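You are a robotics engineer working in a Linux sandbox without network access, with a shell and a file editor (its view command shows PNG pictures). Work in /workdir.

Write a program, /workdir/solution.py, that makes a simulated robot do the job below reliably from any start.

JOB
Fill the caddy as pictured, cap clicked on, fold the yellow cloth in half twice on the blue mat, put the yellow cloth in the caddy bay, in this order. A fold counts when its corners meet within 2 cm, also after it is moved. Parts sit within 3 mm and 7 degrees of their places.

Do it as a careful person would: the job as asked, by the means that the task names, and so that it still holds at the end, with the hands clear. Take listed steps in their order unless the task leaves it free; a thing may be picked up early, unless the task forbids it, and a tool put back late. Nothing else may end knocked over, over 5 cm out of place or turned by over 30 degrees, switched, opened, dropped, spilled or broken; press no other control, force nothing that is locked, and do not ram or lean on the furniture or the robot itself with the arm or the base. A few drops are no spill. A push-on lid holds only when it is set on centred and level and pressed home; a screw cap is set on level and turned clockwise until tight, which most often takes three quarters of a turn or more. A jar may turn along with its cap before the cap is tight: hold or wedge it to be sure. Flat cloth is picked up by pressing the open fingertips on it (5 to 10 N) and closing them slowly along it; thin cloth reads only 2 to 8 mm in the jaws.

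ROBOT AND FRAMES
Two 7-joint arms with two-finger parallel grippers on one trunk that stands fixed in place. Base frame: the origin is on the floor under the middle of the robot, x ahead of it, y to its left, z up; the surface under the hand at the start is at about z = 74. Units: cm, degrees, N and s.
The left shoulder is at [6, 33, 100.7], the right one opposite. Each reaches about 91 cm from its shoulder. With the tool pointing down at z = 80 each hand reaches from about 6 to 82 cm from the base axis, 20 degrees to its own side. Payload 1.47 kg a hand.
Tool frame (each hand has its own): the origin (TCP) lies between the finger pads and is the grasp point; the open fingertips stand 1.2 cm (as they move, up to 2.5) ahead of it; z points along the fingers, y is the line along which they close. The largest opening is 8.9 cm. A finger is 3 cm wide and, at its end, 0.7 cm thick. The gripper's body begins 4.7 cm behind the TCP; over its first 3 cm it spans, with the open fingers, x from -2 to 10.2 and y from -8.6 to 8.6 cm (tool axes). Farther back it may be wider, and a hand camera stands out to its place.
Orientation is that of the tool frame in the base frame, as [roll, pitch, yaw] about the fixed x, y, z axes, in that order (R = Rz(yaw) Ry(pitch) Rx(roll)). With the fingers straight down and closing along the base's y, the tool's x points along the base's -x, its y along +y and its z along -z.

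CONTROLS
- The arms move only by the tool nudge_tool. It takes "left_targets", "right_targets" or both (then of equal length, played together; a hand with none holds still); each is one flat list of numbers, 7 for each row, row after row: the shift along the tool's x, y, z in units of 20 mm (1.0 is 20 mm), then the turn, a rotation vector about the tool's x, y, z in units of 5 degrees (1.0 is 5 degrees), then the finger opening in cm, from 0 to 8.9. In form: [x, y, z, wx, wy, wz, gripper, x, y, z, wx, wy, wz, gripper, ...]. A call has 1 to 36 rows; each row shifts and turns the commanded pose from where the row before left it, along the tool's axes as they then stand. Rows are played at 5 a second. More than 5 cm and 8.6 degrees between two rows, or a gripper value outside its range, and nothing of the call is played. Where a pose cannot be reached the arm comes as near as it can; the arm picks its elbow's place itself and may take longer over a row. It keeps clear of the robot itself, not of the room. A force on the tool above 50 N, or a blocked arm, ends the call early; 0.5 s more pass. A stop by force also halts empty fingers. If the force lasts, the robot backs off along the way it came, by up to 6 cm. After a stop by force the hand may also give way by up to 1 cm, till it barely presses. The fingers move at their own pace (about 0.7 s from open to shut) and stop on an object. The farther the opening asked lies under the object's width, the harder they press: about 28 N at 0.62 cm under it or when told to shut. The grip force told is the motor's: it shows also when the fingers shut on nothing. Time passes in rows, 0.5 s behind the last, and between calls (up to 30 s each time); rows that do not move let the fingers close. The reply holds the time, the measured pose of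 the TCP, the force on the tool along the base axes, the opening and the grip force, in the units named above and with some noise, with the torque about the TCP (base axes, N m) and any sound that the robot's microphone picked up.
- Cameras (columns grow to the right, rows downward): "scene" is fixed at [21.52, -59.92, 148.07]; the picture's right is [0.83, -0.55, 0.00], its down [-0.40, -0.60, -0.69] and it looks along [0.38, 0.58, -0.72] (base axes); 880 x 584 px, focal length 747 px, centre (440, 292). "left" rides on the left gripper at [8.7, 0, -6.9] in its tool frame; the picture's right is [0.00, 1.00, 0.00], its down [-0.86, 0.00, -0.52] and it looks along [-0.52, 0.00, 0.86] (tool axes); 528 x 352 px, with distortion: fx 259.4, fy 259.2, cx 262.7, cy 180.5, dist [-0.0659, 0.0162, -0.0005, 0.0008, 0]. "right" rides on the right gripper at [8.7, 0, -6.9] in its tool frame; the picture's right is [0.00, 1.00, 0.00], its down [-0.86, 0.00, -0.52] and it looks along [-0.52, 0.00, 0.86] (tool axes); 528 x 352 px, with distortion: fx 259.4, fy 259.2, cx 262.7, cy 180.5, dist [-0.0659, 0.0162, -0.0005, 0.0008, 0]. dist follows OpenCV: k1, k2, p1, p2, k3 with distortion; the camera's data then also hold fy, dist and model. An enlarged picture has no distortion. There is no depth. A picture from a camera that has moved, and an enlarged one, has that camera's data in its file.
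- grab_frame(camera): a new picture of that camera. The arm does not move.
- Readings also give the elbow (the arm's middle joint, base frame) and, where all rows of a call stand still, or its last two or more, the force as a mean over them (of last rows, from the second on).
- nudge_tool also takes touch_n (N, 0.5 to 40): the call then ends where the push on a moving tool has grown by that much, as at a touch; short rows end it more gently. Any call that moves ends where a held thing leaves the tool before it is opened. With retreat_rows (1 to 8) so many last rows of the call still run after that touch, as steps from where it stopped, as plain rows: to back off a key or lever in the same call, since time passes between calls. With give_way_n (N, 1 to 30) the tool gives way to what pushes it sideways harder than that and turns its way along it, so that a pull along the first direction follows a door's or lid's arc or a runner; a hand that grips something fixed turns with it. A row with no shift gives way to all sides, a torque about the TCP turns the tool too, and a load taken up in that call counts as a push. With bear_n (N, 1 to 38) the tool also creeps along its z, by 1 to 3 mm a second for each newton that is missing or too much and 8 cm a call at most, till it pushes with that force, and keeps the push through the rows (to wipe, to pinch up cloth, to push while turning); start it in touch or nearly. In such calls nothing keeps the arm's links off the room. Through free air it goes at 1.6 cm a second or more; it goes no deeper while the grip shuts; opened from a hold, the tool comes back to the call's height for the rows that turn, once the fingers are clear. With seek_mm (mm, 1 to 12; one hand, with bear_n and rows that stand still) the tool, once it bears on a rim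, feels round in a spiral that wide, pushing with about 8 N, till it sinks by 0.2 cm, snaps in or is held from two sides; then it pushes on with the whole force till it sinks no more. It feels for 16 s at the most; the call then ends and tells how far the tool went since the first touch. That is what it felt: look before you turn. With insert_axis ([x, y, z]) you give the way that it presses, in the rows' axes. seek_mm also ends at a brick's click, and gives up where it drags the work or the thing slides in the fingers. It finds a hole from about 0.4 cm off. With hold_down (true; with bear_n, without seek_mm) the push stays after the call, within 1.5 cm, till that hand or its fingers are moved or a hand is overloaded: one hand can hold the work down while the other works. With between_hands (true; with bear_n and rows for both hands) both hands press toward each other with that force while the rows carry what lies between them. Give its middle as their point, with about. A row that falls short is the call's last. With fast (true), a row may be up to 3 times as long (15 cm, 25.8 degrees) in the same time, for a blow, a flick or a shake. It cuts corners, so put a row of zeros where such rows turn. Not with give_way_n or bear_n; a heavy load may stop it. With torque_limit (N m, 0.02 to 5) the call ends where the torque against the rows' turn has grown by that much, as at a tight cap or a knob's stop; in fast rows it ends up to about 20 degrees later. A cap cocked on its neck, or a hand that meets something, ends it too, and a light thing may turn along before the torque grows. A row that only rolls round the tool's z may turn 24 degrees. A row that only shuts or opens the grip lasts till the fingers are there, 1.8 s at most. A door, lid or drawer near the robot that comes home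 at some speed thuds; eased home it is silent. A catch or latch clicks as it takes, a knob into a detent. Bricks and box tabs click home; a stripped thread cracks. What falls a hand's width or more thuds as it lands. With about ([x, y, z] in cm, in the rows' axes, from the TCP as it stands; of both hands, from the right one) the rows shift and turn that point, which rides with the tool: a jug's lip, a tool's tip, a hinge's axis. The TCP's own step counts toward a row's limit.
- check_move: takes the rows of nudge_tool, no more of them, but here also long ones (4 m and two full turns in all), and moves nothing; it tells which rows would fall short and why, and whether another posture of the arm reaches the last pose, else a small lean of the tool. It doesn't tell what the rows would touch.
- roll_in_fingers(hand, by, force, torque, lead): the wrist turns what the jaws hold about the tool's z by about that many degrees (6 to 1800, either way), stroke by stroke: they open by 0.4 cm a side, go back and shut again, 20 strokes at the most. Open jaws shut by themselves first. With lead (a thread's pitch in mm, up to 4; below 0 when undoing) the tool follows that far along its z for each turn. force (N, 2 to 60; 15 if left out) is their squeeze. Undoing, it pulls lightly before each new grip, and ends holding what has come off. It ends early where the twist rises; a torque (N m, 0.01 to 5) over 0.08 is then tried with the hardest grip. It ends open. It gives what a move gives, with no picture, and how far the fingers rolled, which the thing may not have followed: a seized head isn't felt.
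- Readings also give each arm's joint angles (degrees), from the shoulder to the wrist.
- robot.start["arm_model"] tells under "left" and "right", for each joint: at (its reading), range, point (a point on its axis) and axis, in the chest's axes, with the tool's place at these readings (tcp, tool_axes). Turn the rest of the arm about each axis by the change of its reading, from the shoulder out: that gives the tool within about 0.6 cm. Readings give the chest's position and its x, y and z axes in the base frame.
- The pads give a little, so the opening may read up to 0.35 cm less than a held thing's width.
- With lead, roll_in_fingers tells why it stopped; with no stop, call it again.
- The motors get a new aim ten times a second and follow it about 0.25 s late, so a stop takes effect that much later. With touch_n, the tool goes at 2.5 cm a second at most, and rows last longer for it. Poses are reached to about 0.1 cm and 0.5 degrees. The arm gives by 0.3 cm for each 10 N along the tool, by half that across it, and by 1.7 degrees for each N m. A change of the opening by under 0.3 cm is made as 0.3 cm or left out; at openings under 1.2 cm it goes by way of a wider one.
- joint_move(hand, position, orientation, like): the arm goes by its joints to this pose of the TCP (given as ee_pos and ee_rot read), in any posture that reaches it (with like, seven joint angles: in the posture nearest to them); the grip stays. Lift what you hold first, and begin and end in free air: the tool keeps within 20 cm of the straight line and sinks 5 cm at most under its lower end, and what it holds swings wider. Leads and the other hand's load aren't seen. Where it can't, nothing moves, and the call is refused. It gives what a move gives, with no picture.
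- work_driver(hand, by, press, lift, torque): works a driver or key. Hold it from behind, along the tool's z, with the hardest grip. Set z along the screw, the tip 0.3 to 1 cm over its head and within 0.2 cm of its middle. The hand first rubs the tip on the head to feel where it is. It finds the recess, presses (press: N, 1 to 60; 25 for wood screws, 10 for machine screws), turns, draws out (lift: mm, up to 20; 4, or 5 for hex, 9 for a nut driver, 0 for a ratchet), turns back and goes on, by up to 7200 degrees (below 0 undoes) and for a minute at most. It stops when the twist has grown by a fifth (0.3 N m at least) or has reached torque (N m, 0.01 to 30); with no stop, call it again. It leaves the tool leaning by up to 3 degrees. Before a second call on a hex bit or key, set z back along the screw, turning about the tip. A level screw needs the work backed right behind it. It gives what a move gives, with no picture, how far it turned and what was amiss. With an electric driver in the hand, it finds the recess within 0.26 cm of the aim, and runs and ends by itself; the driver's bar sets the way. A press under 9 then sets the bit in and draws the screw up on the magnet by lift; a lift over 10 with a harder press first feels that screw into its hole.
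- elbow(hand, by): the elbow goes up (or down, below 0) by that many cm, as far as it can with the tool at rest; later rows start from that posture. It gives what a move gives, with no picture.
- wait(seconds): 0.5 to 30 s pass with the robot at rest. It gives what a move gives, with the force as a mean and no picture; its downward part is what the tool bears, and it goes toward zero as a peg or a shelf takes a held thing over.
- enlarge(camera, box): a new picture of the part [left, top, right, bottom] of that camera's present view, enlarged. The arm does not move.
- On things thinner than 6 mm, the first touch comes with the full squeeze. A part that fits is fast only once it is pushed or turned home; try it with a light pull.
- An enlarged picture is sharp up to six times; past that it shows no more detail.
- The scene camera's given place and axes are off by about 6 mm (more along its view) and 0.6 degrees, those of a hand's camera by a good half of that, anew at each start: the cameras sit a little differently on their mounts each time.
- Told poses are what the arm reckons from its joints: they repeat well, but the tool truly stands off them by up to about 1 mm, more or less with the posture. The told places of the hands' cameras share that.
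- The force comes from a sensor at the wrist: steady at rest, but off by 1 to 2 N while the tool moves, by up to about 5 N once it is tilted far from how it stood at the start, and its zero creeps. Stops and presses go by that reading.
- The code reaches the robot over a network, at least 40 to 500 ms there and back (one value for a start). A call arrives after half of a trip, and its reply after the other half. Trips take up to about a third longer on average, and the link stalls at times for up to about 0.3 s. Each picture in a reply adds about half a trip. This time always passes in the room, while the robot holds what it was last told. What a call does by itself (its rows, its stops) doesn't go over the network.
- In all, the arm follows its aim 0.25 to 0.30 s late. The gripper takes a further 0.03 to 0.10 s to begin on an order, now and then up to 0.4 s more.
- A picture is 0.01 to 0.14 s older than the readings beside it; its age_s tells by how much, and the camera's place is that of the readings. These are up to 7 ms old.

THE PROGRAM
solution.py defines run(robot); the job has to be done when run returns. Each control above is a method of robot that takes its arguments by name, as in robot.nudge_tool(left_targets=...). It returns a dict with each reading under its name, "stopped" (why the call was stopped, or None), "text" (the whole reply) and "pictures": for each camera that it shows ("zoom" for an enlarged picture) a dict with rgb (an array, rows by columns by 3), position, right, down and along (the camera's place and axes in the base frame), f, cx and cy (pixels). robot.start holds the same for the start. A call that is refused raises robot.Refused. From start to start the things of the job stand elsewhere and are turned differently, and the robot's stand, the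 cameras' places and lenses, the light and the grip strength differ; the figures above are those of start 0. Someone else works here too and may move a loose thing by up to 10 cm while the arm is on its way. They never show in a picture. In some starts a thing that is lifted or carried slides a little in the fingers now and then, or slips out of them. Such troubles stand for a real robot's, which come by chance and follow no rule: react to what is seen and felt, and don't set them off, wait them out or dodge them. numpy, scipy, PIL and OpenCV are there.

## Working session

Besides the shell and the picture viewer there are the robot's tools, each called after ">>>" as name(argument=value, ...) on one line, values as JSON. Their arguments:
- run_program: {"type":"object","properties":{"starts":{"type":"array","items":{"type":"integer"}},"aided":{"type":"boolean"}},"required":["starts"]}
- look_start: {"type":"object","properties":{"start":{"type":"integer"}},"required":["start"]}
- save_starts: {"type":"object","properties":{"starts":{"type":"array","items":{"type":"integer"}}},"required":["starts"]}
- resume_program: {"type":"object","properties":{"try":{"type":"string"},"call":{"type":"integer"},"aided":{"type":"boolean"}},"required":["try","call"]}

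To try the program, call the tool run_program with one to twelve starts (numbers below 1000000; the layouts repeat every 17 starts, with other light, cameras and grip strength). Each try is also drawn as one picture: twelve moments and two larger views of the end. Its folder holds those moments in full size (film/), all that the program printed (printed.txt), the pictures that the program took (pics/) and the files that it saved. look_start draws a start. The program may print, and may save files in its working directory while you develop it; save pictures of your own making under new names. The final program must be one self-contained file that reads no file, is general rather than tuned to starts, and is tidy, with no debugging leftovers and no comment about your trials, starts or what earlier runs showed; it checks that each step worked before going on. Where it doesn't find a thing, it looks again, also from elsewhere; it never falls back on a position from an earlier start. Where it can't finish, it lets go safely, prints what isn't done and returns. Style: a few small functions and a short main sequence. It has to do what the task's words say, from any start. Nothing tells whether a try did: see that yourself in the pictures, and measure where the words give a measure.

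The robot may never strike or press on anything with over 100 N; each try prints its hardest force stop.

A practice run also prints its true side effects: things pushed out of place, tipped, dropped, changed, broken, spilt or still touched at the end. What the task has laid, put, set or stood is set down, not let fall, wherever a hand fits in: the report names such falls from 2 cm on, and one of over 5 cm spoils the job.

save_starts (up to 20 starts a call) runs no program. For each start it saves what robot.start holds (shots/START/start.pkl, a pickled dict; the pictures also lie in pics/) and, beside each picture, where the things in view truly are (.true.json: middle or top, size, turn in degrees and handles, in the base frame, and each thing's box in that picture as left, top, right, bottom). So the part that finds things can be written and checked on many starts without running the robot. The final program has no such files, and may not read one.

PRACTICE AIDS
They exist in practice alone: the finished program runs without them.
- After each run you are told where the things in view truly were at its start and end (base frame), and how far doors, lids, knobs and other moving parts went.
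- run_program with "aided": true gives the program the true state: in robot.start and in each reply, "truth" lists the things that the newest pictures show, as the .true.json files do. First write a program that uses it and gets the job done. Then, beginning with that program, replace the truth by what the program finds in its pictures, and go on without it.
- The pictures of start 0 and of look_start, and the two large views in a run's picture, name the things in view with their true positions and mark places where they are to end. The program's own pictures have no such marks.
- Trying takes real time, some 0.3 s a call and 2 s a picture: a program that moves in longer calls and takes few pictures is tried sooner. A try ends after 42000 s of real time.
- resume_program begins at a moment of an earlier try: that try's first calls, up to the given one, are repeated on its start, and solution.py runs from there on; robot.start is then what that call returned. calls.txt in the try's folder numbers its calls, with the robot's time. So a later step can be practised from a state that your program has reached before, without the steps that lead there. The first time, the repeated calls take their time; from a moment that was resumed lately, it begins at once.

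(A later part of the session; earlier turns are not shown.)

```bash
cd /workdir; cat src/c_fill.py
```

```text
# ---------------------------------------------------------------- filling the caddy

Grasp = namedtuple("Grasp", "yaw lean")


class Bench:
    """What is known of the things on the table."""

    VIEWS = ((-3, -24, 0), (6, -30, 25), (-7, -28, -50), (-5, -12, 60), (8, -12, 0), (-6, -42, 20), (-4, 5, 0))

    def __init__(self, arms):
        self.arms, self.loose, self.seated = arms, {}, []
        shots = [Shot(arms.robot.start["pictures"][hand], np.zeros(6)) for hand in HANDS]
        for hand in HANDS:
            arms.unwind(hand, PARK[hand], 0)
        self.mat = self._find_mat(shots)
        self._find_caddy()
        self.edge = find_edge(arms.look_at("right", self.mat - (13, 12), 32), self.mat)

    def _find_mat(self, shots):
        for xy in ((58, 15), (45, 15), (68, 10)):
            if find_mat(shots) is None:
                shots.append(self.arms.look_at("left", np.array(xy)))
        self.arms.park("left")
        if find_mat(shots) is None:
            raise Stuck("the mat was not found")
        return find_mat(shots)

    def _view(self, x, y, yaw):
        return self.arms.look_at("right", np.array([self.mat[0] + x, y]), yaw=yaw)

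    def _find_caddy(self):
        """Finds the caddy, the parts around it and, from three sides of it, how the right camera truly sits."""
        for views in (self.VIEWS[:3], self.VIEWS[3:], self.VIEWS):
            wide = [self._view(*view) for view in views]
            rough = match_caddy(wide, (self.mat[0], -20), 28, np.arange(-180, 180, 3.0))
            middle = on_caddy([0, 4, RIM_TOP], rough)[:2]
            near = [self.arms.look_at("right", middle, 32, yaw) for yaw in (-70, 15, 100)]
            rough = match_caddy(near, rough, 12, rough[2] + np.arange(-30, 31, 2.0))
            values, share = fit_caddy(wide + near, rough, np.zeros(6))
            print("CAL", values, share)
            if share > 0.55:
                self.arms.mount["right"], self.caddy = values[5:], values[:5]
                for part in (*SOCKETED, CAP):
                    self.note(part, [match_part([shot], part, self.places(self.caddy, 42), UP) for shot in wide + near])
                return
        raise Stuck("the caddy was not found")

    def note(self, part, sightings):
        """Keeps the best of these sightings of the part; False if none is good enough."""
        best = max(sightings, key=lambda sighting: sighting.score)
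        print("  note", part.name, np.array([s.score for s in sightings]), best.foot, best.axis, truth(self.arms, part.name))
        if best.score > LIKELY:
            self.loose[part.name] = best
        return best.score > LIKELY

    def follow(self, shot):
        """Keeps up with the caddy, which someone may have moved; False if the picture doesn't show it."""
        caddy = follow_caddy(shot, self.caddy)
        self.caddy = self.caddy if caddy is None else caddy
        return caddy is not None

    def places(self, near, half):
        """Places around this one where a loose part may be: not at the leaflet, the phones or a filled socket."""
        feet = grid(near, half, 0.3, TABLE).reshape(-1, 3)
        x, y = (feet[:, :2] - self.mat).T
        feet[(abs(x) < MAT_HALF[0]) & (abs(y) < MAT_HALF[1]), 2] += 0.1
        feet[(abs(seen_from(self.caddy, feet)) < RIM).all(1), 2] = FLOOR
        free = (x > -21.5) & ((x < 19) | (y < -23)) & ((x < RACK[0]) | (y > RACK[1]))
        for part in self.seated:
            free &= length(feet - socket_of(part, self.caddy)) > part.radius + 1
        return feet[free]

    def survey(self, wanted, first):
        """Looks over the table from one place after another till the wanted part is surely seen."""
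        sightings = []
        for view in np.roll(self.VIEWS, -first, 0):
            shot = self._view(*view)
            self.follow(shot)
            places = self.places(self.caddy, 42)
            found = {part.name: match_part([shot], part, places, UP) for part in (*SOCKETED, CAP) if part not in self.seated}
            self.loose.update({name: sighting for name, sighting in found.items() if sighting.score > SURE})
            sightings += [found[wanted.name], find_lying([shot], wanted, places)]
            if max(sighting.score for sighting in sightings) > SURE:
                break
        if not self.note(wanted, sightings):
            raise Stuck(f"the {wanted.name} was not found")

    def obstacles(self, *but):
        """Points on what stands about, carried on downward, since the hand comes from above."""
        tops = list(on_caddy(CADDY_POINTS[CADDY_POINTS[:, 2] == RIM_TOP], self.caddy))
        for part in (*SOCKETED, CAP):
            if part not in but and (part in self.seated or part.name in self.loose):
                _, foot, axis = (0, seat_of(part, self.caddy), UP) if part in self.seated else self.loose[part.name]
                tops += [foot + axis * height + at(n * part.radius, (1 - axis[2]) * part.radius)
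                         for n in heading(np.arange(0, 360, 30)) for height in (1, part.height / 2, part.height)]
        tops += [at(self.mat + (20 + 0.35 * z, y), TABLE + z) for y in range(-24, 25, 2) for z in range(2, 27, 2)]
        tops += [at(self.mat + RACK + step * way, TABLE + 6) for step in range(20) for way in (AHEAD, -LEFT)]
        tops = np.concatenate([np.array(tops) - UP * drop for drop in (0, 1.5, 3, 4.5, 6)])
        return tops[tops[:, 2] > TABLE]

    def free_spot(self, part):
        """A place on the mat with room to set the part down."""
        spots, points = grid(self.mat - (6, 8), 6, 3, MAT_TOP).reshape(-1, 3), self.obstacles(part)
        return max(spots, key=lambda spot: min(length(points - spot).min(), 11) - 0.1 * length(spot - SHOULDER["right"]))


def seat_of(part, caddy):
    """Where the part's foot belongs."""
    return socket_of(part, caddy) + UP * (8.3 if part is CAP else 0)


def clearance(points, position, grasp, opening):
    """The least distance from the hand to the points; below 0, how deep one of them lies in it."""
    local = (points - position) @ tool_axes(*grasp)
    local[:, 1] = abs(local[:, 1])
    pad, tip = opening / 2, fingertip(opening)
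    boxes = np.array([[(-1.5, pad - 0.3, tip - 1.5), (1.5, pad + 0.8, tip)],
                      [(-1.5, pad - 0.3, tip - 3.8), (1.5, pad + 1.5, tip - 1.5)],
                      [(-1.9, -9, -4.7), (1.9, pad + 3.6, tip - 3.8)],
                      [(-2.2, -9, -9), (10.5, max(pad + 4.2, 6.5), -4.7)],
                      [(-7, -9, -30), (11, 7, -9)]])
    gaps = np.maximum(boxes[:, :1] - local, local - boxes[:, 1:])
    return (length(np.maximum(gaps, 0)) + np.minimum(gaps.max(-1), 0)).min()


def roomiest_grasp(points, position, tilt, opening, yaws=None):
    """Of the grasps with this tilt that are in reach, the one with the most room, with a score for it."""
    outward = angle(position - SHOULDER["right"])
    best = (-np.inf, None)
    for turn in range(-150, 161, 10) if yaws is None else wrap(np.array(yaws) - outward):
        grasp = Grasp(outward + turn, heading(outward + turn) * tilt)
        wrist = position - WRIST_BACK * tool_axes(*grasp)[:, 2] - SHOULDER["right"]
        if reaches("right", at(position, CARRY), grasp.lean) and length(wrist[:2]) > 20:
            room = min(clearance(points, position, grasp, opening), 1.2)
            best = max(best, (room - abs(turn - 30) / 500 - abs(tilt) / 100, grasp), key=lambda pair: pair[0])
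    return best


def plan_grasps(bench, part, goal):
    """How to hold the standing part where it is and where it goes, and how high; the tilt is the same for both."""
    around, beside = bench.obstacles(part), bench.obstacles(part, SPRAY if part is CAP else part)
    plans = [(roomiest_grasp(around, bench.loose[part.name].foot + UP * hold, tilt, 2 * part.radius + WIDE),
              roomiest_grasp(beside, goal + UP * hold, tilt, 2 * part.radius + SNUG), hold)
             for hold in part.holds for tilt in range(0, 46, 5)]
    pick, place, hold = max(plans, key=lambda plan: min(plan[0][0], plan[1][0]) - plan[2] / 20)
    print("PLAN", part.name, pick, place, hold)
    if pick[1] is None or place[1] is None:
        raise Stuck(f"the {part.name} is out of reach")
    return pick[1], place[1], hold


def look_down(arms, xy, yaw, z=TABLE + 15):
    """A slanting picture of what is under the right hand's fingers."""
    lean = lean_to_reach("right", at(xy, z))
    arms.go("right", dict(p=at(xy - lean * 0.12, z), yaw=yaw, lean=lean, grip=OPEN))
    return arms.look("right")


def locate(bench, part):
    """Looks at the loose part closely from two sides; False if it isn't there."""
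    _, foot, axis = bench.loose[part.name]
    middle = foot + axis * part.height / 2
    outward = angle(middle - SHOULDER["right"])
    shots = [look_down(bench.arms, middle[:2], outward + turn) for turn in (-45, 45)]
    return bench.note(part, [match_part(shots, part, bench.places(middle, 2.4), UP), find_lying(shots, part, bench.places(middle, 7))])


def tell_cap_ends(bench):
    """Looks at the lying cap's far end: if that is dark, it is the open one, the cap's foot."""
    score, foot, axis = bench.loose[CAP.name]
    middle, half = foot + axis * CAP.height / 2, CAP.height / 2
    axis = axis * np.sign(axis @ (middle - SHOULDER["right"]))
    shot = look_down(bench.arms, middle[:2], angle(axis))
    end, side = shot.colour(middle + np.array([axis * half + UP * 0.3, UP * CAP.radius])).sum(1)
    print("ENDS", end, side, axis)
    axis = -axis if end < 0.6 * side else axis
    bench.loose[CAP.name] = Sighting(score, middle - axis * half, axis)


def holds(arms, part):
    return abs(arms.width("right") - 2 * part.radius + 0.25) < 0.5


def let_go(arms, part, room):
    arms.go("right", dict(z=arms.position("right")[2] + 0.05), dict(grip=2 * part.radius + room), {}, dict(z=CARRY), step=3)


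def take(arms, part, point, grasp):
    """Comes down on the part from above, grips it and lifts it."""
    arms.go("right", dict(p=at(point, TABLE + 16), **grasp._asdict(), grip=2 * part.radius + WIDE),
            dict(z=max(point[2] + 3, TABLE + part.height + 3.5)))
    if not arms.go("right", dict(p=point), step=1.5, touch_n=4):
        raise Upset("the hand met something")
    arms.go("right", dict(p=point), dict(grip=2 * part.radius - 1))
    print("  held", arms.width("right"), arms.position("right") - point, arms.force("right"))
    if not holds(arms, part):
        raise Upset("the part is not in the fingers")
    arms.go("right", dict(z=CARRY), step=3)


def set_down(arms, part, point, grasp):
    """Brings the hand over the point, lowers the part till it bears and lets it go."""
    arms.go("right", dict(z=CARRY), dict(p=at(point, CARRY), **grasp._asdict()), dict(z=point[2] + 2.5), step=3)
    arms.go("right", dict(z=point[2] - 0.6), step=0.6, touch_n=3)
    print("  set down", arms.position("right") - point, arms.width("right"), truth(arms, part.name))
    let_go(arms, part, WIDE)


def low_point(floor, xy, grasp, opening):
    """The TCP's place that brings the fingertips close over the floor at xy."""
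    axes = tool_axes(*grasp)
    return at(xy, floor + 0.25 + 1.5 * abs(axes[2, 0])) - axes[:, 2] * fingertip(opening)


def stand_up(bench, part):
    """Gives a toppled part a quarter turn onto its foot, on the mat; if that can't be reached, first lays it there."""
    if part is CAP:
        tell_cap_ends(bench)
    arms, spot, opening = bench.arms, bench.free_spot(part), 2 * part.radius
    _, foot, axis = bench.loose[part.name]
    points, middle = bench.obstacles(part), foot + axis * max(part.height * 0.55, 1.8)

    def option(tilt, yaw):
        point = low_point(foot[2] - part.radius, middle, Grasp(yaw, heading(yaw) * tilt), opening)
        return (*roomiest_grasp(points, point, tilt, opening + WIDE, [yaw]), point)

    room, pick, point = option(-30, angle(axis))
    if room > 0:
        place = roomiest_grasp(points, spot + UP * part.height / 2, 60, opening + WIDE)[1]
    else:
        room, pick, point = max((option(tilt, angle(axis * way)) for tilt in range(0, 41, 10) for way in (1, -1)), key=lambda o: o[0])
        sideways = angle(spot - SHOULDER["right"]) + np.array([-90, 90])
        place = pick and roomiest_grasp(points, spot + UP * 3, length(pick.lean), opening + WIDE, sideways)[1]
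        spot = spot + UP * part.radius
    print("STAND", part.name, room, pick, place, point, spot)
    if place is None:
        raise Stuck(f"the {part.name} lies out of reach")
    take(arms, part, point, pick)
    turn = tool_axes(*place) @ tool_axes(*pick).T
    shift = turn @ (point - foot)
    set_down(arms, part, spot + shift - at(turn @ (middle - foot), 0), place)


def lower_into_seat(bench, part, grasp, hold):
    """Brings the held part over its seat and down; True if it went in."""
    arms = bench.arms
    for back in (0, 10, 0, 16):
        seat = seat_of(part, bench.caddy)
        lookout = seat[:2] + unit(bench.caddy[:2] - seat[:2]) * back
        arms.go("right", dict(z=CARRY), dict(p=at(lookout, CARRY), **grasp._asdict()), step=3)
        seen = bench.follow(arms.look("right"))
        print("OVER", seen, bench.caddy, truth(arms, "white caddy"), truth(arms, part.name), arms.position("right"))
        if not holds(arms, part):
            raise Upset("the part is not in the fingers")
        if not seen or length(seat_of(part, bench.caddy) - seat) > 1:
            continue
        goal = seat_of(part, bench.caddy) + UP * hold
        arms.go("right", dict(xy=goal[:2]), dict(p=goal + UP * 3.6), step=3)
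        arms.go("right", dict(p=goal - UP * 0.6), step=0.6, touch_n=6)
        print("  down", arms.position("right") - goal, arms.force("right"), arms.reply["stopped"] is not None)
        if arms.position("right")[2] > goal[2] + 0.6:
            arms.go("right", {}, {}, bear_n=8, seek_mm=4, insert_axis=[float(v) for v in -tool_axes(*grasp)[2]])
            print("  seek", arms.position("right") - goal, arms.reply["stopped"], arms.reply["time"])
        if arms.position("right")[2] < goal[2] + (0.6 if part is CAP else 1.2):
            return True
    return False


def push_till_click(arms, force):
    for _ in range(2):
        if not arms.clicked and arms.force("right")[2] < 0.8 * force:
            arms.go("right", dict(z=arms.state("right")[2] - 0.05 * force), step=0.25, touch_n=force)
            print("  press", arms.position("right"), arms.force("right"), arms.clicked, truth(arms, "cap"))


def press_cap(bench):
    """Pushes the cap home with the shut fingertips on its top."""
    arms, top = bench.arms, seat_of(CAP, bench.caddy) + UP * CAP.height
    points = bench.obstacles(CAP, SPRAY)
    grasp = max((roomiest_grasp(points, top + UP * 2.4, tilt, 0) for tilt in range(0, 46, 5)), key=lambda pair: pair[0])[1]
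    axes = tool_axes(*grasp)
    point = top - axes[:, 2] * fingertip(0) + axes[:, 0] * 1.3 * (length(grasp.lean) > 0)
    arms.go("right", dict(p=at(point, CARRY + 1), **grasp._asdict(), grip=0.6), dict(z=point[2] + 2))
    arms.go("right", dict(z=point[2] - 0.5), step=0.6, touch_n=4)
    push_till_click(arms, 40)
    arms.rise("right")


def is_seated(bench, part):
    """Whether a slanting look from one side or another shows the part upright in its seat."""
    outward = angle(seat_of(part, bench.caddy) - SHOULDER["right"])
    for turn in (70, -70, 0, 140):
        shot = look_down(bench.arms, seat_of(part, bench.caddy)[:2] + heading(outward + turn) * 3, outward + turn, CARRY + 1)
        bench.follow(shot)
        seat = seat_of(part, bench.caddy)
        score, foot, _ = match_part([shot], part, grid(seat, 0.9, 0.3, seat[2]), UP, hidden=0 if part is CAP else 2.2)
        print("SEATED", part.name, round(score, 2), foot - seat, seat, truth(bench.arms, part.name), bench.arms.reply["time"])
        if score > LIKELY - 0.1 and length(foot - seat) < 0.6:
            return True
    return False


def carry_to_seat(bench, part):
    """Takes the standing part to its seat, or, if it won't go in, back to where it stood."""
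    arms = bench.arms
    pick, place, hold = plan_grasps(bench, part, seat_of(part, bench.caddy))
    point = bench.loose[part.name].foot + UP * hold
    try:
        take(arms, part, point, pick)
        if lower_into_seat(bench, part, place, hold):
            if part is CAP:
                push_till_click(arms, 28)
            return let_go(arms, part, SNUG)
    except Upset:
        if not holds(arms, part):
            raise
    set_down(arms, part, point, pick)


def put_in_caddy(bench, part):
    bench.arms.clicked = False
    for attempt in range(9):
        bench.survey(part, attempt)
        try:
            if not locate(bench, part):
                continue
            if bench.loose[part.name].axis[2] == 0:
                stand_up(bench, part)
                continue
            carry_to_seat(bench, part)
        except Upset as upset:
            print("UPSET", upset, bench.arms.position("right"), truth(bench.arms, part.name))
            let_go(bench.arms, part, WIDE)
        if is_seated(bench, part):
            return bench.seated.append(part)
    raise Stuck(f"the {part.name} is not in its place")


def fill_caddy(bench):
    for part in (*SOCKETED, CAP):
        put_in_caddy(bench, part)
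    for _ in range(2):
        if not bench.arms.clicked:
            press_cap(bench)
    if not bench.arms.clicked:
        raise Stuck("the cap did not click on")
```

```bash
cd /workdir; cat src/d_cloth.py; cat dev/x.sh dev/dbg.py dev/m1.py dev/m3.py dev/m4.py dev/v.py
```

```text
# ---------------------------------------------------------------- spreading and folding the cloth

SIDE, LAYER = 29.5, 0.13
Pinch = namedtuple("Pinch", "spot yaw lean")
Grip = namedtuple("Grip", "y yaw splay")
OVERHANG, FLAP = 2.4, 1.7


def see_cloth(bench, near, hand="right", z=MAT_TOP + 0.1, distance=46):
    """The cloth's outline, from a picture that has it in the middle; looks elsewhere if it isn't near."""
    arms = bench.arms
    arms.park("left" if hand == "right" else "right")
    for elsewhere in ((0, 18), (0, -8), (-5, -25), (5, 25)):
        shot = arms.look_at(hand, near, distance)
        cloth = Cloth(shot, near, z)
        print("  SEE", cloth.middle, "area %.0f w %.2f d %.2f full %.3f turn %.1f" % (cloth.area, cloth.width, cloth.depth, cloth.fullness, angle(cloth.ahead)), own(arms), arms.reply["time"], time.strftime("%H:%M"))
        if cloth.area > 80 and length(cloth.middle - near) < 9:
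            return cloth
        near = cloth.middle if cloth.area > 20 else bench.mat + elsewhere
    raise Stuck("the cloth was not found")


def work_place(bench):
    """The near right corner of the square in which the cloth is spread: in reach, and clear of the caddy."""
    near = max(bench.mat[0] - 19, 32)
    x, y, z = bench.obstacles().T
    beside = (x < near + 30) & (z > TABLE + 1) & (y < bench.mat[1]) & (x < bench.mat[0] + 18)
    room = np.where(x > near + 21, 2.5, np.where(z > TABLE + 5, 6.5, 3))
    return np.array([near, np.max(y + room, where=beside, initial=max(bench.mat[1] - 17.5, -8))])


def pinch_at(hand, spot, yaw, lean=UPRIGHT):
    """A pinch that is in reach; it leans only along its ridge, so that both fingertips bear alike."""
    return Pinch(spot, yaw, lean_to_reach(hand, at(spot, MAT_TOP + 5), heading(yaw), lean))


def press_on_cloth(arms, pinches, opening=4, force=7, height=LAYER):
    """Sets the open fingertips of each hand on the cloth and presses; leaning ones bear with a corner."""
    ways = {}
    for hand in set(HANDS) - set(pinches):
        arms.park(hand)
    for hand, (spot, yaw, lean) in pinches.items():
        axes = tool_axes(yaw, lean)
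        middle = spot + unit(lean) * min(length(lean) / 8, 1)
        point = at(middle, MAT_TOP + height + 0.1 + 1.5 * abs(axes[2, 0])) - axes[:, 2] * fingertip(opening - 1)
        ways[hand] = [dict(p=point + (0, 0, 8), yaw=yaw, lean=lean, grip=opening),
                      dict(p=point + (0, 0, 0.9)), dict(p=point)]
    arms.move(ways)
    arms.move({hand: [{}] * 4 for hand in pinches}, bear_n=force)


def check_hold(arms, hands, layers=2):
    if min(arms.width(hand) for hand in hands) < (layers - 1) * LAYER:
        raise Upset("the cloth is not in the fingers")


def pinch_up(arms, pinches):
    """Pinches a ridge of cloth with each hand and lifts it a little."""
    press_on_cloth(arms, pinches)
    arms.move({hand: [dict(grip=0)] for hand in pinches})
    print("  pinched", W(arms, pinches), [arms.state(hand)[3:6] for hand in pinches], own(arms))
    arms.move({hand: [dict(z=arms.position(hand)[2] + 1.5), {}] for hand in pinches}, step=1)
    print("  freed", W(arms, pinches))
    check_hold(arms, pinches)


def release(arms, shift):
    arms.move({hand: [dict(grip=2), dict(p=arms.position(hand) + at(shift, 1), grip=4), arms.above(hand, TABLE + 10)]
               for hand in HANDS}, step=3)


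def carry_between(arms, middle, span, stops, yaws=(90, 90), **options):
    """Takes both hands, span apart, through stops: how far ahead of the middle, how high and how turned."""
    ways = {}
    for hand, side, yaw in zip(HANDS, (0.5, -0.5), yaws):
        ways[hand] = []
        for x, z, turn in stops:
            point = placed([x, side * span, TABLE + z], np.r_[middle, turn])
            lean = lean_to_reach(hand, point, None if turn else AHEAD)
            ways[hand].append(dict(p=point - at(lean, 0) * 0.045, yaw=yaw + turn, lean=lean))
    arms.move(ways, **options)
    check_hold(arms, HANDS)


def lift_both(arms, height):
    arms.move({hand: [arms.above(hand, arms.position(hand)[2] + height)] for hand in HANDS}, step=2.5)


def drag_corner(bench, cloth):
    """Slides the heap's nearest free corner over the mat, which draws an edge out of the heap."""
    spot, along = cloth.grip_at(cloth.corner(-135), 1)
    spot = spot - along * PARAM.get("dragshift", 0.6)
    print("DRAG", spot, angle(along), work_place(bench))
    press_on_cloth(bench.arms, {"left": pinch_at("left", spot, angle(along))})
    bench.arms.go("left", dict(xy=work_place(bench) + (4, 3.5), yaw=25, lean=UPRIGHT), step=2.5, bear_n=6)
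    bench.arms.rise("left")


def corner_pinch(hand, cloth, corner, way, toward_left):
    """A pinch along the edge that leaves this corner, or, if that is out of reach, along the corner's other edge."""
    spot, along = cloth.grip_at(corner, way)
    pinch = pinch_at(hand, spot, angle(along * toward_left))
    spot, along = cloth.grip_at(corner, -way)
    other = pinch_at(hand, spot, pinch.yaw - 90 + (angle(along) - pinch.yaw) % 180 - 90)
    return (other, 0) if length(pinch.lean) > max(length(other.lean), 12) else (pinch, 90)


def spread(bench, cloth, facing_degrees):
    """Lifts the cloth by the edge that faces this way, pulls that taut and lays it out away from the robot."""
    arms, middle = bench.arms, work_place(bench) + (0, SIDE / 2)
    right, left = sorted(((cloth.corner(facing_degrees - way * 45), way) for way in (1, -1)), key=lambda end: cloth.ring[end[0]] @ (0.6, 1))
    pinches, yaws = zip(corner_pinch("left", cloth, *left, -1), corner_pinch("right", cloth, *right, 1))
    span = length(pinches[0].spot - pinches[1].spot)
    print("SPREAD", facing_degrees, pinches, yaws, span)
    pinch_up(arms, dict(zip(HANDS, pinches)))
    lift_both(arms, 5)
    carry_between(arms, middle, min(span, 25), [(3, 31, 0)], yaws, step=3.5)
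    carry_between(arms, middle, SIDE, [(3, 31, 0)], yaws, step=0.4, touch_n=1.5)
    span = arms.position("left")[1] - arms.position("right")[1] - 0.8
    print("  taut", span, own(arms))
    carry_between(arms, middle, min(span, SIDE - 2), [(-3, 28.5, 0), (20, 13, 0), (24.5, 3.8, 0)], yaws, step=2.5)
    release(arms, AHEAD)


def fold_once(bench, cloth):
    """Pinches up the middles of both side edges, so that the halves hang together, and lays them down to the left."""
    arms, pinches = bench.arms, {}
    for hand, way in zip(HANDS, (-1, 1)):
        corner = cloth.corner(angle(cloth.ahead) - way * 135)
        forward = unit(cloth.walk(corner, way * SIDE / 2) - cloth.walk(corner, way * 1))
        spot = cloth.ring[corner] + forward * (SIDE / 2 - 0.45) + way * across(forward) * 1.5
        pinches[hand] = pinch_at(hand, spot, angle(across(forward)))
    print("FOLD1", pinches)
    arms.park("right")
    pinch_up(arms, pinches)
    span = length(arms.position("left") - arms.position("right")) + 0.6
    middle = np.array([bench.edge + 1.8 + SIDE / 2, max(work_place(bench)[1], 0) + SIDE / 2 + 1])
    lift_both(arms, 12.5)
    carry_between(arms, middle, span, [(3, 19, turn) for turn in range(0, -91, -15)], step=2.5)
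    carry_between(arms, middle, span, [(17.5, 17.5, -90), (17.5, 17, -90)], step=2)
    print("  hangs", own(arms), arms.reply["left_joint angles"], arms.reply["right_joint angles"])
    carry_between(arms, middle, span, [(16.5, 16.2, -90), (13, 15.0, -90)], step=1.5)
    print("  brush", own(arms))
    carry_between(arms, middle, span, [(9, 12.5, -90), (4, 8, -90), (0, 3.4, -90)], step=2)
    print("  laid", W(arms), [arms.state(hand)[:6] for hand in HANDS], own(arms))
    release(arms, 0.8 * LEFT)


def slide(arms, cloth, layers, *stops):
    """Presses on the folded cloth and slides it through stops: where its middle goes and how far it has turned."""
    force = PARAM.get("slide", 4)
    press_on_cloth(arms, {"left": pinch_at("left", cloth.middle, angle(cloth.ahead) + 90)}, 6.5, force, layers * LAYER)
    offset = arms.state("left")[:2] - cloth.middle
    print("SLIDE", cloth.middle, stops, arms.state("left")[:6], own(arms))
    arms.go("left", *[dict(xy=middle + offset, yaw=90 + turn) for middle, turn in stops], {}, step=1, bear_n=force)
    arms.rise("left")


def slide_to_edge(bench, cloth, layers, y):
    """Slides the cloth till its near end hangs out over the table's edge."""
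    near = cloth.side(-AHEAD)[0]
    slide(bench.arms, cloth, layers, (np.array([bench.edge - OVERHANG - 0.3 + length(cloth.middle - near), y]), 0))


def by_fingertip(point, yaw, splay, tilt, opening=0):
    """The waypoint that brings the lower fingertip to this point; the hand leans by splay to the left, then by tilt ahead."""
    axes = tool_axes(0, AHEAD * tilt) @ tool_axes(0, UPRIGHT).T @ tool_axes(yaw, LEFT * splay)
    upward = axes[:, 1] * np.sign(axes[2, 1])
    yaw, lean = attitude(axes)
    return dict(p=point + upward * opening / 2 - axes[:, 2] * fingertip(opening), yaw=yaw, lean=lean, grip=opening)


def under_edge(edge, grip, tilt):
    """Waypoints that bring one finger down in front of the table and up under the cloth that hangs over its edge."""
    sine, cosine = heading(tilt)[::-1]
    opening = min(4.3 / sine, OPEN)
    deep = 1.1 - opening * sine
    under = min(min(2.2, (-1.2 - deep) / cosine) * sine - 1.9, -0.55)
    stops = [(-4, 9, opening), (-4, deep, opening), (under, deep, opening), (under, -0.7, opening)]
    stops += [(-0.4, 0.6, gap) for gap in np.linspace(opening, 1.8, 6)]
    return [by_fingertip(np.array([edge + x, grip.y, TABLE + z]), grip.yaw, grip.splay, tilt, gap) for x, z, gap in stops]


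def take_at_edge(bench, grips, layers):
    """Grips all layers of the cloth where it hangs over the table's edge, with the hands as flat as the robot's body allows."""
    arms = bench.arms
    for hand, grip in grips.items():
        arms.rise(hand)
        arms.go(hand, by_fingertip(np.array([bench.edge + 3, grip.y - grip.splay / 3, CARRY - 2]), grip.yaw, grip.splay, 10, 6))
    for tilt in range(45, 19, -5):
        ways = {hand: under_edge(bench.edge, grip, tilt) for hand, grip in grips.items()}
        if arms.can(ways):
            break
    print("EDGE", grips, tilt, own(arms))
    arms.move({hand: way[:2] for hand, way in ways.items()}, step=3)
    if PARAM.get("zoom"): arms.robot.grab_frame(camera=hand)
    arms.move({hand: [*way[2:], {}] for hand, way in ways.items()}, step=0.8)
    print("  under", [arms.force(hand) for hand in grips], own(arms))
    if PARAM.get("zoom"): arms.robot.grab_frame(camera=hand)
    arms.move({hand: [dict(grip=0)] for hand in grips})
    print("  gripped", W(arms, grips), own(arms))
    arms.move({hand: [dict(p=arms.position(hand) + (2, 0, 3)), {}] for hand in grips}, step=1.5)
    print("  freed", W(arms, grips), own(arms))
    if not PARAM.get("lax"): check_hold(arms, grips, layers)


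def slip_out(arms, hands, outward):
    """Opens the hands and draws their outer fingers out from under the cloth's edge."""
    arms.move({hand: [dict(p=arms.position(hand) + at(outward * 0.7, 0.25) * gap, grip=gap) for gap in (1.3, 1.8, 2.3)] + [{}]
               for hand in hands}, step=0.6)
    arms.move({hand: [arms.above(hand, TABLE + 12)] for hand in hands}, step=2.5)


def over_strip(grips, x, z, tilt):
    """The waypoints with the fingertips at this x and height, tilted at least so far ahead and in reach."""
    for tilt in range(tilt, 41):
        ways = {hand: by_fingertip(np.array([x, grip.y, TABLE + z]), grip.yaw, grip.splay, tilt) for hand, grip in grips.items()}
        if all(reaches(hand, way["p"] + (1, 0, 0), way["lean"]) for hand, way in ways.items()):
            break
    return ways


def fold_again(bench, cloth):
    """Slides the strip's near end out over the table's edge, takes it there and lays it on the far end."""
    arms, y = bench.arms, cloth.middle[1]
    slide_to_edge(bench, cloth, 2, y)
    if PARAM.get("zoom"): see_cloth(bench, np.array([bench.edge + 14, y]))
    hand = "left" if bench.edge > 37 else "right"
    grips = {hand: Grip(y - PARAM.get("off", 1.5), 90, 0)}
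    if PARAM.get("two"): grips = {"left": Grip(y + 5.7, 90, -9), "right": Grip(y - 5.7, -90, 9)}
    for other in HANDS:
        if other not in grips: arms.park(other)
    take_at_edge(bench, grips, 2)
    h = PARAM.get("h", 5)
    stops = [(4, 4, 20), (12, h, 0), (19, min(h, 6), -5), (cloth.depth - OVERHANG - FLAP - 2, 3, -10), (cloth.depth - OVERHANG - FLAP, 1.2, -20)]
    path = [over_strip(grips, bench.edge + x, z, tilt) for x, z, tilt in stops]
    for part in (path[:2], path[2:3], path[3:]):
        arms.move({hand: [ways[hand] for ways in part] for hand in grips}, step=1.5)
        print("  placed", W(arms, grips), [arms.state(hand)[:6] for hand in grips], own(arms))
        if PARAM.get("zoom"): arms.robot.grab_frame(camera=hand)
    slip_out(arms, grips, AHEAD)
    return np.array([bench.edge + 20, y])


def hang_at(point, yaw, inward, tilt=0):
    """The waypoint for the right hand's shut fingertips; they lean at least so far inward."""
    axis = inward if inward @ unit(point[:2] - SHOULDER["right"][:2]) > 0.5 else None
    lean = lean_to_reach("right", point + (0, 0, 2.4), axis, inward * tilt)
    return dict(p=point - tool_axes(yaw, lean)[:, 2] * fingertip(0), yaw=yaw, lean=lean)


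def turn_open_side(bench, cloth):
    """Turns the twice folded cloth on the mat so that its open side faces the robot."""
    middle = np.array([bench.edge + 12, cloth.middle[1] + 2])
    slide(bench.arms, cloth, 4, (middle, 0), (middle, -90))
    return middle


def lay_in_bay(bench, cloth):
    """Takes the twice folded cloth by its open near side, close to its corners, and draws it down into the bay."""
    arms, hanging, setback = bench.arms, SIDE / 2 - FLAP, PARAM.get("setback", 2.5)
    slide_to_edge(bench, cloth, 4, cloth.middle[1])
    y = cloth.middle[1] - setback
    arms.park("left")
    if PARAM.get("zoom"): see_cloth(bench, np.array([bench.edge + 9, y]), distance=34)
    take_at_edge(bench, {"right": Grip(y, 90, 0)}, 4)
    arms.go("right", *[hang_at(np.array([bench.edge + x, y, TABLE + z]), 90, AHEAD, tilt)
                       for x, z, tilt in ((4, 7, 25), (6, 12, 10), (7, hanging + 15, 0))], step=2)
    print("  hanging", W(arms, ["right"]), own(arms))
    bay = on_caddy([0, BAY, FLOOR], bench.caddy)
    outward = angle(bay - SHOULDER["right"])
    facing = min(bench.caddy[2] + np.array([0, 90, 180]), key=lambda facing: abs(wrap(facing - outward)))
    facing = outward + wrap(facing - outward)
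    yaw = min((facing - 90, facing + 90), key=lambda yaw: abs(yaw - outward - 20) + 60 * np.cos(np.radians(yaw - bench.caddy[2] - 90)))
    inward = heading(facing)

    def point(along, z):
        return bay + at(inward * along - heading(yaw) * setback, z)

    arms.go("right", hang_at(point(5.5, hanging + 14), yaw, inward), hang_at(point(5.5, hanging + 3), yaw, inward), {}, {}, step=3)
    print("  over", W(arms, ["right"]), arms.state("right")[:6], own(arms))
    if PARAM.get("zoom"): arms.robot.grab_frame(camera="right"); arms.robot.grab_frame(camera="scene")
    arms.go("right", hang_at(point(6.5, hanging + 0.5), yaw, inward), hang_at(point(7 - 0.75 * hanging, 0.6 * hanging), yaw, inward, 12),
            hang_at(point(7.4 - hanging, 1.4), yaw, inward, 22), step=1.5)
    print("  laid", W(arms, ["right"]), arms.state("right")[:6], own(arms))
    slip_out(arms, ["right"], -inward)


def let_cloth_go(arms):
    """After a mishap: lowers what the hands still hold and opens them."""
    for hand in HANDS:
        if 0.1 < arms.width(hand) < 1.5 and arms.position(hand)[2] > TABLE + 8:
            arms.move({hand: [dict(p=at(arms.position(hand)[:2] + (8, 0), TABLE + 6))] for hand in HANDS if arms.width(hand) < 1.5}, step=2.5)
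            break
    arms.move({hand: [dict(z=arms.position(hand)[2] + 0.5), dict(grip=4), arms.above(hand, TABLE + 12)] for hand in HANDS}, step=3)


def is_flat(cloth):
    return cloth.is_rectangle((28.6, 30.4), (24.6, 30.4), 0.96)


def is_strip(cloth):
    return cloth.is_rectangle((14.0, 15.6), (27.3, 30.8), 0.94)


def fold_cloth(bench):
    """Spreads the cloth on the mat and folds it twice, going by what each look shows."""
    cloth = see_cloth(bench, bench.mat + (0, 25), "left")
    drag_corner(bench, cloth)
    facing, folds, near = -60, 0, work_place(bench) + (11, SIDE / 2)
    for _ in range(PARAM.get("rounds", 7)):
        cloth = see_cloth(bench, near)
        try:
            if is_flat(cloth):
                fold_once(bench, cloth)
                return see_cloth(bench, np.array([bench.edge + 17.5, max(near[1] - 6, 8)]))
            else:
                spread(bench, cloth, 90 if facing == 180 and cloth.width < min(cloth.depth - 2, 25) else facing)
                folds, facing = 0, 180
        except Upset as upset:
            print("UPSET", upset)
            let_cloth_go(bench.arms)
    raise Stuck("the cloth is not folded")
#!/bin/bash
cd /workdir; cat src/[a-y]_*.py dev/dbg.py dev/x0.py "${@/#/dev/}" > solution.py; python3 -m py_compile solution.py

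import builtins, time
np.set_printoptions(precision=2, suppress=True, linewidth=250, legacy='1.25')
def print(*a,**k):
    with open('log.txt','a') as f: builtins.print(*a,file=f,**k)
_TRUTH={}
def _spy(robot):
    class R:
        start=robot.start; Refused=robot.Refused
        def __getattr__(s,n):
            def f(**k):
                r=getattr(robot,n)(**k)
                for t in r.get('truth') or []: _TRUTH[t['name']]=t
                if r.get('stopped') and 'as much as was asked' not in r['stopped']: print('   !!',r['time'],r['stopped'][:110])
                for l in r.get('text','').split('\n'):
                    if l.startswith('heard') or 'out of reach' in l or 'short' in l: print('   !!',r.get('time'),l[:150])
                return r
            return f
    for t in robot.start.get('truth') or []: _TRUTH[t['name']]=t
    return R()
def truth(arms,name):
    for n,t in _TRUTH.items():
        if name in n: return [t.get('centre') or t.get('top'),t.get('yaw'),t.get('tilt')]
def own(arms):
    t=_TRUTH.get('yellow cloth')
    if not t: return ''
    c=np.array(t['own_corners']); d=c[:,None]-c
    return '|'+' '.join('%.1f,%.1f,%.1f'%(p[0],p[1],p[2]-74) for p in c)+'| gap %.1f/%.1f'%(length(d[...,:2]).max(),length(d).max())
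PARAM={}
def run(robot):
    arms=Arms(_spy(robot))
    try:
        bench=Bench(arms); print('MAT',bench.mat,truth(arms,'blue mat'),truth(arms,'white caddy'))
        fill_caddy(bench)
        print('DONE')
    except (Stuck,Upset,robot.Refused) as e: print('END',repr(e))
MATS={(55,13,56,-10):0,(50,8,52,-12):1,(60,8,72,-27):2,(45,13,48,-19):3,(60,8,64,-29):4,(60,18,65,-13):5,(60,8,67,-20):6,(55,13,58,-24):7,(70,3,74,-17):8,(50,13,54,-9):9,(55,18,60,-13):10,(70,3,75,-28):11,(60,8,63,-15):12,(60,8,66,-17):13,(70,13,75,-18):14,(60,13,66,-15):15,(60,18,67,-6):16}
def layout(bench): return MATS[min(MATS,key=lambda k:length(np.array(k)-np.r_[bench.mat,bench.caddy[:2]]))]
def run(robot):
    arms=Arms(_spy(robot)); stamp(arms); bench=Bench(arms); k=layout(bench); PARAM.update(VAR.get(k,{})); print('LAYOUT',k,PARAM,'edge',bench.edge); bench.loose={}
    try:
        c=fold_cloth(bench)
        if not c.is_rectangle((13,17),(25,32),0.85): return
        near=fold_again(bench,c); c=see_cloth(bench,near,distance=34,z=MAT_TOP+0.4)
        if not c.is_rectangle((12,19),(12,18.5),0.7): return
        near=turn_open_side(bench,c); c=see_cloth(bench,near,distance=34,z=MAT_TOP+0.4)
        lay_in_bay(bench,c)
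    except (Upset,Stuck) as e: print('END',e); let_cloth_go(arms); return
    see_cloth(bench,on_caddy([0,BAY,FLOOR],bench.caddy)[:2],distance=32,z=FLOOR+0.4)
def run(robot):
    arms=Arms(_spy(robot)); global lower_into_seat
    real=lower_into_seat; done=set()
    bench=Bench(arms); print('MAT',bench.mat,truth(arms,'blue mat'),truth(arms,'white caddy'))
    rng=np.random.default_rng(int(abs(bench.caddy[0])*1000))
    def dropper(bench,part,grasp,hold):
        if part.name in done: return real(bench,part,grasp,hold)
        done.add(part.name); s=arms.state('right'); f=rng.uniform(0,0.9); g=np.r_[at(seat_of(part,bench.caddy),CARRY),grasp.yaw,grasp.lean]
        w=lambda f,**k: dict(p=(s[:6]+(g-s[:6])*f)[:3],yaw=(s[:6]+(g-s[:6])*f)[3],lean=(s[:6]+(g-s[:6])*f)[4:6],**k)
        print('DROP',part.name,round(f,2))
        arms.go('right',w(max(f-0.15,0)),w(min(f+0.3,1),grip=2*part.radius+2),{},{},step=3); raise Upset('dropped')
    lower_into_seat=dropper
    for part in (*SOCKETED,CAP):
        try: put_in_caddy(bench,part); print('OK',part.name)
        except (Stuck,Upset,robot.Refused) as e:
            print('END',part.name,repr(e),truth(arms,part.name))
            if part is SPRAY: return
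    if part in bench.seated and not arms.clicked: press_cap(bench); print('CLICKED',arms.clicked)
VAR={k:dict(zoom=1,rounds=7,lax=1) for k in range(17)}
for k,off,h,sb in ((0,1.5,5,2.5),(1,0,5,1),(2,2.5,5,2.5),(3,1.5,7,2.5),(5,0,7,3.5),(7,2.5,7,1),(8,1.5,4,2.5),(9,1.5,5,3.5),(14,1.5,10,1),(16,1.5,5,2.5)): VAR[k].update(off=off,h=h,setback=sb)
for k in (4,11): VAR[k].update(two=1,h=8)
```

```bash
cd /workdir; ls runs | tail -14; for d in runs/044_*; do echo "== $d"; grep -E "^(DROP|STAND|END|OK|CLICKED)" $d/log.txt | cut -c1-170 | awk '{k=$1" "$2" "$3; if(k==p && $1=="STAND"){n++; if(n>1) next} else n=0; p=k; print}' | sed -e 's/Grasp(yaw=//g; s/lean=array//g' | cut -c1-150; done | head -150
```

```text
043_start31
043_start8
044_start17
044_start18
044_start19
044_start20
044_start21
044_start23
044_start25
044_start27
044_start29
044_start33
044_start5
044_start7
== runs/044_start17
DROP putty pot 0.34
END putty pot Stuck('the putty pot was not found') [[37.9, -10.8, 76.1], -98.0, 180]
DROP swab tube 0.1
STAND swab tube 1.1604399670087207 15.466666666666683, ([0., 0.])) 140.24181994697955, ([-0.,  0.])) [ 72.01 -26.94  76.74] [43.12
STAND swab tube 0.7801915394605441 141.33333333333337, ([ 23.42, -18.74])) 50.241819946979554, ([38.37, 46.13])) [42.23 12.44 77.2
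OK swab tube
DROP dust brush 0.25
STAND dust brush -0.5741568467728386 96.0, ([-2.09, 19.89])) 140.24181994697955, ([-15.38,  12.79])) [ 42.62 -12.25  77.11] [43.12
STAND dust brush -0.5800560848452554 96.00000000000003, ([-2.09, 19.89])) 140.24181994697955, ([-15.38,  12.79])) [ 42.62 -12.22  
END dust brush Stuck('the dust brush is not in its place') [[43.3, 11.7, 78.6], -145.0, 0]
DROP screen spray 0.39
STAND screen spray 0.6737227472553233 -85.0666666666667, ([-2.58, 29.89])) 42.25191181994625, ([44.41, 40.34])) [ 49.13 -34.45  77
OK screen spray
DROP spray cap 0.34
END spray cap Stuck('the spray cap is not in its place') [[36.1, -30.4, 75.4], 108.0, 180]
== runs/044_start18
DROP putty pot 0.33
OK putty pot
DROP swab tube 0.25
END swab tube Stuck('the swab tube was not found') [[84.0, -27.7, 1.3], -45.0, 90]
DROP dust brush 0.59
STAND dust brush -1.0735528386720334 174.1333333333333, ([-39.79,   4.09])) 140.5721978039638, ([-30.9,  25.4])) [ 50.89 -28.7   7
STAND dust brush -1.1100912439133879 170.66666666666663, ([-39.47,   6.49])) 140.5721978039638, ([-30.9,  25.4])) [ 51.19 -28.68  
END dust brush Stuck('the dust brush is not in its place') [[48.9, -28.5, 75.0], 77.0, 89]
STAND screen spray 0.5439308912516247 -151.4666666666667, ([26.36, 14.33])) 70.5721978039638, ([19.96, 56.58])) [ 40.88 -35.09  77
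DROP screen spray 0.89
END screen spray Upset('a hand fell short') [[58.5, -15.6, 77.1], 3.0, 80]
== runs/044_start19
DROP putty pot 0.38
END putty pot Stuck('the putty pot was not found') [[49.1, -18.4, 76.1], 177.0, 180]
STAND swab tube -0.7627942116960855 -68.53333333333335, ([  7.32, -18.61])) 128.9315483302928, ([-12.57,  15.56])) [ 52.45 -23.05 
STAND swab tube -0.7887644675449228 -68.53333333333335, ([  7.32, -18.61])) 128.9315483302928, ([-12.57,  15.56])) [ 52.46 -23.03 
END swab tube Stuck('the swab tube is not in its place') [[52.8, -23.6, 75.2], -157.0, 90]
STAND dust brush 1.17333202583923 41.333333333333336, ([0., 0.])) 128.9315483302928, ([-0.,  0.])) [57.14 -9.51 76.85] [47.62  0.6
STAND dust brush 0.7834539135917384 128.5333333333333, ([ 18.69, -23.47])) 38.931548330292806, ([46.67, 37.7 ])) [46.97  1.7  77.2
END dust brush Stuck('the dust brush is not in its place') [[47.7, 0.6, 78.6], -130.0, 0]
DROP screen spray 0.47
OK screen spray
DROP spray cap 0.7
ENDS 338.28125 387.90625 [ 0.89 -0.47 -0.  ]
STAND spray cap 0.826588038181799 152.26666666666668, ([-0.,  0.])) -62.74467162505693, ([ 0., -0.])) [ 50.05 -35.88  76.74] [59.6
ENDS 120.9375 462.97852 [-0.27  0.96 -0.  ]
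STAND spray cap 1.1019952915480555 105.59999999999994, ([-0.,  0.])) -62.74467162505693, ([ 0., -0.])) [59.96 -5.98 76.84] [59.62 
ENDS 44.125 379.625 [-0.04  1.   -0.  ]
STAND spray cap 0.24136574197679933 -87.4666666666667, ([  0.88, -19.98])) 117.25532837494308, ([-9.16, 17.78])) [ 51.38 -10.34  7
ENDS 130.84375 447.00586 [-0.09  1.   -0.  ]
STAND spray cap 1.1663095721930348 95.19999999999996, ([-0.,  0.])) -62.74467162505693, ([ 0., -0.])) [47.71 13.9  76.84] [59.62 -
ENDS 31.41211 454.292 [-0.42  0.91 -0.  ]
STAND spray cap 0.9823415004257533 114.93333333333334, ([-4.22,  9.07])) 117.25532837494308, ([-4.58,  8.89])) [60.11 -6.49 77.06]
ENDS 36.220703 454.27246 [-0.44  0.9   0.  ]
STAND spray cap 0.9812736847659519 116.26666666666665, ([-4.43,  8.97])) 117.25532837494308, ([-4.58,  8.89])) [59.64 -5.78 77.06]
ENDS 33.53125 381.875 [-0.46  0.89 -0.  ]
STAND spray cap 0.9796336846782129 117.0666666666667, ([-4.55,  8.9 ])) 117.25532837494308, ([-4.58,  8.89])) [59.8  -5.72 77.06] 
END spray cap Stuck('the spray cap is not in its place') [[59.5, -5.0, 75.4], 28.0, 89]
== runs/044_start20
DROP putty pot 0.46
OK putty pot
DROP swab tube 0.39
OK swab tube
DROP dust brush 0.72
OK dust brush
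DROP screen spray 0.52
OK screen spray
DROP spray cap 0.6
ENDS 59.54492 225.95703 [ 0.65 -0.76 -0.  ]
STAND spray cap 1.0396577150430588 130.4, ([-0.,  0.])) 142.57950977689026, ([-0.,  0.])) [ 46.72 -17.99  77.14] [32.88  2.12 75.4
ENDS 77.70996 198.92773 [0.64 0.77 0.  ]
STAND spray cap 0.6038765686388452 230.39999999999998, ([19.12, 23.12])) 52.57950977689027, ([36.46, 47.65])) [32.6   1.46 77.25] 
ENDS 98.02734 211.66406 [ 0.76  0.65 -0.  ]
STAND spray cap 0.6264863601843835 220.5333333333333, ([22.8, 19.5])) 52.57950977689027, ([36.46, 47.65])) [31.36  1.62 77.25] [32
ENDS 84.875 236.44922 [ 0.72  0.69 -0.  ]
STAND spray cap 0.6203360541659273 223.73333333333332, ([21.68, 20.74])) 52.57950977689027, ([36.46, 47.65])) [31.41  1.85 77.25] 
ENDS 95.33594 222.80078 [ 0.69  0.72 -0.  ]
STAND spray cap 0.6134975583415072 226.4, ([20.69, 21.73])) 52.57950977689027, ([36.46, 47.65])) [31.7   1.29 77.25] [32.88  2.12 
ENDS 143.9375 234.71484 [ 0.83 -0.56  0.  ]
STAND spray cap 1.0731723779350884 145.6, ([-0.,  0.])) 142.57950977689026, ([-0.,  0.])) [33.18  2.03 76.84] [32.88  2.12 75.4 ]
ENDS 159.48438 264.0625 [ 0.85 -0.53 -0.  ]
STAND spray cap 1.0684144982128578 148.26666666666662, ([-0.,  0.])) 142.57950977689026, ([-0.,  0.])) [33.03  2.19 76.84] [32.88 
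ENDS 161.42578 267.4541 [ 0.86 -0.5   0.  ]
STAND spray cap 1.0658279943558107 149.86666666666667, ([-0.,  0.])) 142.57950977689026, ([-0.,  0.])) [32.87  2.37 76.84] [32.88 
END spray cap Stuck('the spray cap is not in its place') [[32.8, 2.2, 75.5], 52.0, 90]
== runs/044_start21
DROP putty pot 0.1
OK putty pot
DROP swab tube 0.13
END swab tube Stuck('the swab tube was not found') [[-6.7, -18.1, 5.8], 80.0, 90]
DROP dust brush 0.39
STAND dust brush -0.5898791031743091 99.46666666666663, ([-1.64,  9.86])) 122.86317554470773, ([-5.43,  8.4 ])) [ 41.17 -31.92  76
STAND dust brush 0.43382607778348464 -56.53333333333333, ([-16.54,  25.03])) 52.86317554470773, ([36.22, 47.83])) [48.97 -6.82 77.
END dust brush Stuck('the dust brush is not in its place') [[48.4, -5.6, 78.6], 158.0, 0]
DROP screen spray 0.77
END screen spray Stuck('the screen spray is not in its place') [[52.5, -38.1, 81.9], -79.0, 0]
== runs/044_start23
DROP putty pot 0.81
OK putty pot
DROP swab tube 0.14
END swab tube Stuck('the swab tube was not found') [[-4.0, -38.6, 1.3], -78.0, 90]
DROP dust brush 0.62
STAND dust brush 0.6383668948091801 -34.13333333333334, ([ 24.83, -16.83])) 128.224343830601, ([-18.56,  23.57])) [ 70.75 -14.57  
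STAND dust brush 0.7841923054809177 127.46666666666668, ([ 18.25, -23.81])) 68.22434383060099, ([22.26, 55.72])) [47.58  1.35 77.2
END dust brush Stuck('the dust brush is not in its place') [[48.5, 0.4, 78.6], 82.0, 0]
DROP screen spray 0.16
STAND screen spray -1.5218534476817493 83.20000000000002, ([0., 0.])) None [ 66.8  -45.89  76.69] [60.38  6.38 75.8 ]
END screen spray Stuck('the screen spray lies out of reach') [[66.8, -45.4, 75.7], -7.0, 90]
== runs/044_start25
DROP putty pot 0.79
END putty pot Stuck('the putty pot is not in its place') [[61.7, -31.3, 76.3], 102.0, 89]
DROP swab tube 0.82
STAND swab tube -0.05603731790147676 80.53333333333333, ([0., 0.])) 122.9616363885502, ([-0.,  0.])) [ 66.6  -21.4   77.14] [58.62
STAND swab tube 0.7871783298078294 120.80000000000001, ([ 15.36, -25.77])) 62.9616363885502, ([27.28, 53.44])) [56.88  1.82 77.25]
OK swab tube
DROP dust brush 0.38
STAND dust brush 0.07037624519704147 97.86666666666662, ([-0.,  0.])) 122.9616363885502, ([-0.,  0.])) [ 64.82 -23.51  76.75] [58.
STAND dust brush 1.0766927238392616 124.53333333333337, ([-0.,  0.])) 122.9616363885502, ([-0.,  0.])) [58.28  0.79 76.85] [58.62 
END dust brush Stuck('the dust brush is not in its place') [[58.0, 1.5, 75.1], 31.0, 89]
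DROP screen spray 0.29
STAND screen spray 1.0310689161011521 -67.73333333333335, ([ 0., -0.])) -67.1967737424896, ([ 0., -0.])) [ 67.19 -47.43  76.69] [ 
STAND screen spray 0.9796932432954125 112.53333333333332, ([-3.83,  9.24])) 112.8032262575104, ([-3.88,  9.22])) [ 58.65 -11.32  7
END screen spray Stuck('the screen spray is not in its place') [[58.4, -10.3, 75.8], -157.0, 90]
== runs/044_start27
DROP putty pot 0.2
STAND putty pot -0.7588868905280295 126.6666666666667, ([-11.94,  16.04])) 137.7702157972002, ([-14.81,  13.44])) [37.21 -6.85 76.
STAND putty pot 0.781587029172998 138.13333333333338, ([ 22.34, -20.02])) 17.770215797200194, ([57.14, 18.31])) [42.13  8.46 77.1 
OK putty pot
DROP swab tube 0.07
STAND swab tube -1.820572974699788 -38.66666666666668, ([ 0., -0.])) 137.7702157972002, ([-0.,  0.])) [ 48.49 -26.01  76.74] [42.8
STAND swab tube -1.820624232260479 -38.66666666666667, ([ 0., -0.])) 137.7702157972002, ([-0.,  0.])) [ 48.48 -26.    76.74] [42.8
END swab tube Stuck('the swab tube is not in its place') [[42.2, -23.1, 78.0], 81.0, 0]
DROP dust brush 0.88
OK dust brush
DROP screen spray 0.77
OK screen spray
END spray cap Stuck('the spray cap is not in its place') [[23.9, 33.2, 2.0], 16.0, 163]
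== runs/044_start29
DROP putty pot 0.39
STAND putty pot 0.6928748091088894 167.20000000000002, ([29.25, -6.65])) 72.8983456723287, ([17.64, 57.35])) [47.28 -5.54 77.1 ] [
OK putty pot
DROP swab tube 0.79
STAND swab tube 0.0428917008430828 -112.26666666666668, ([11.37, 27.76])) 72.8983456723287, ([17.64, 57.35])) [ 57.51 -15.67  77.5
OK swab tube
DROP dust brush 0.02
STAND dust brush -0.9983515966186755 59.2, ([20.48, 34.36])) 132.8983456723287, ([-27.23,  29.3 ])) [ 43.23 -38.89  77.13] [48.38 
STAND dust brush 1.0818662785707163 131.99999999999994, ([-0.,  0.])) 132.8983456723287, ([-0.,  0.])) [48.4   6.45 76.85] [48.38 
END dust brush Stuck('the dust brush is not in its place') [[48.1, 6.9, 75.1], -136.0, 89]
DROP screen spray 0.89
OK screen spray
ENDS 230.91504 225.37793 [ 1.   -0.02 -0.  ]
STAND spray cap -1.1516587592992193 -1.0666666666666664, ([29.99, -0.56])) 122.86317554470773, ([-16.28,  25.2 ])) [77.07 -4.43 77
ENDS 250.5 245.69727 [ 1. -0. -0.]
```

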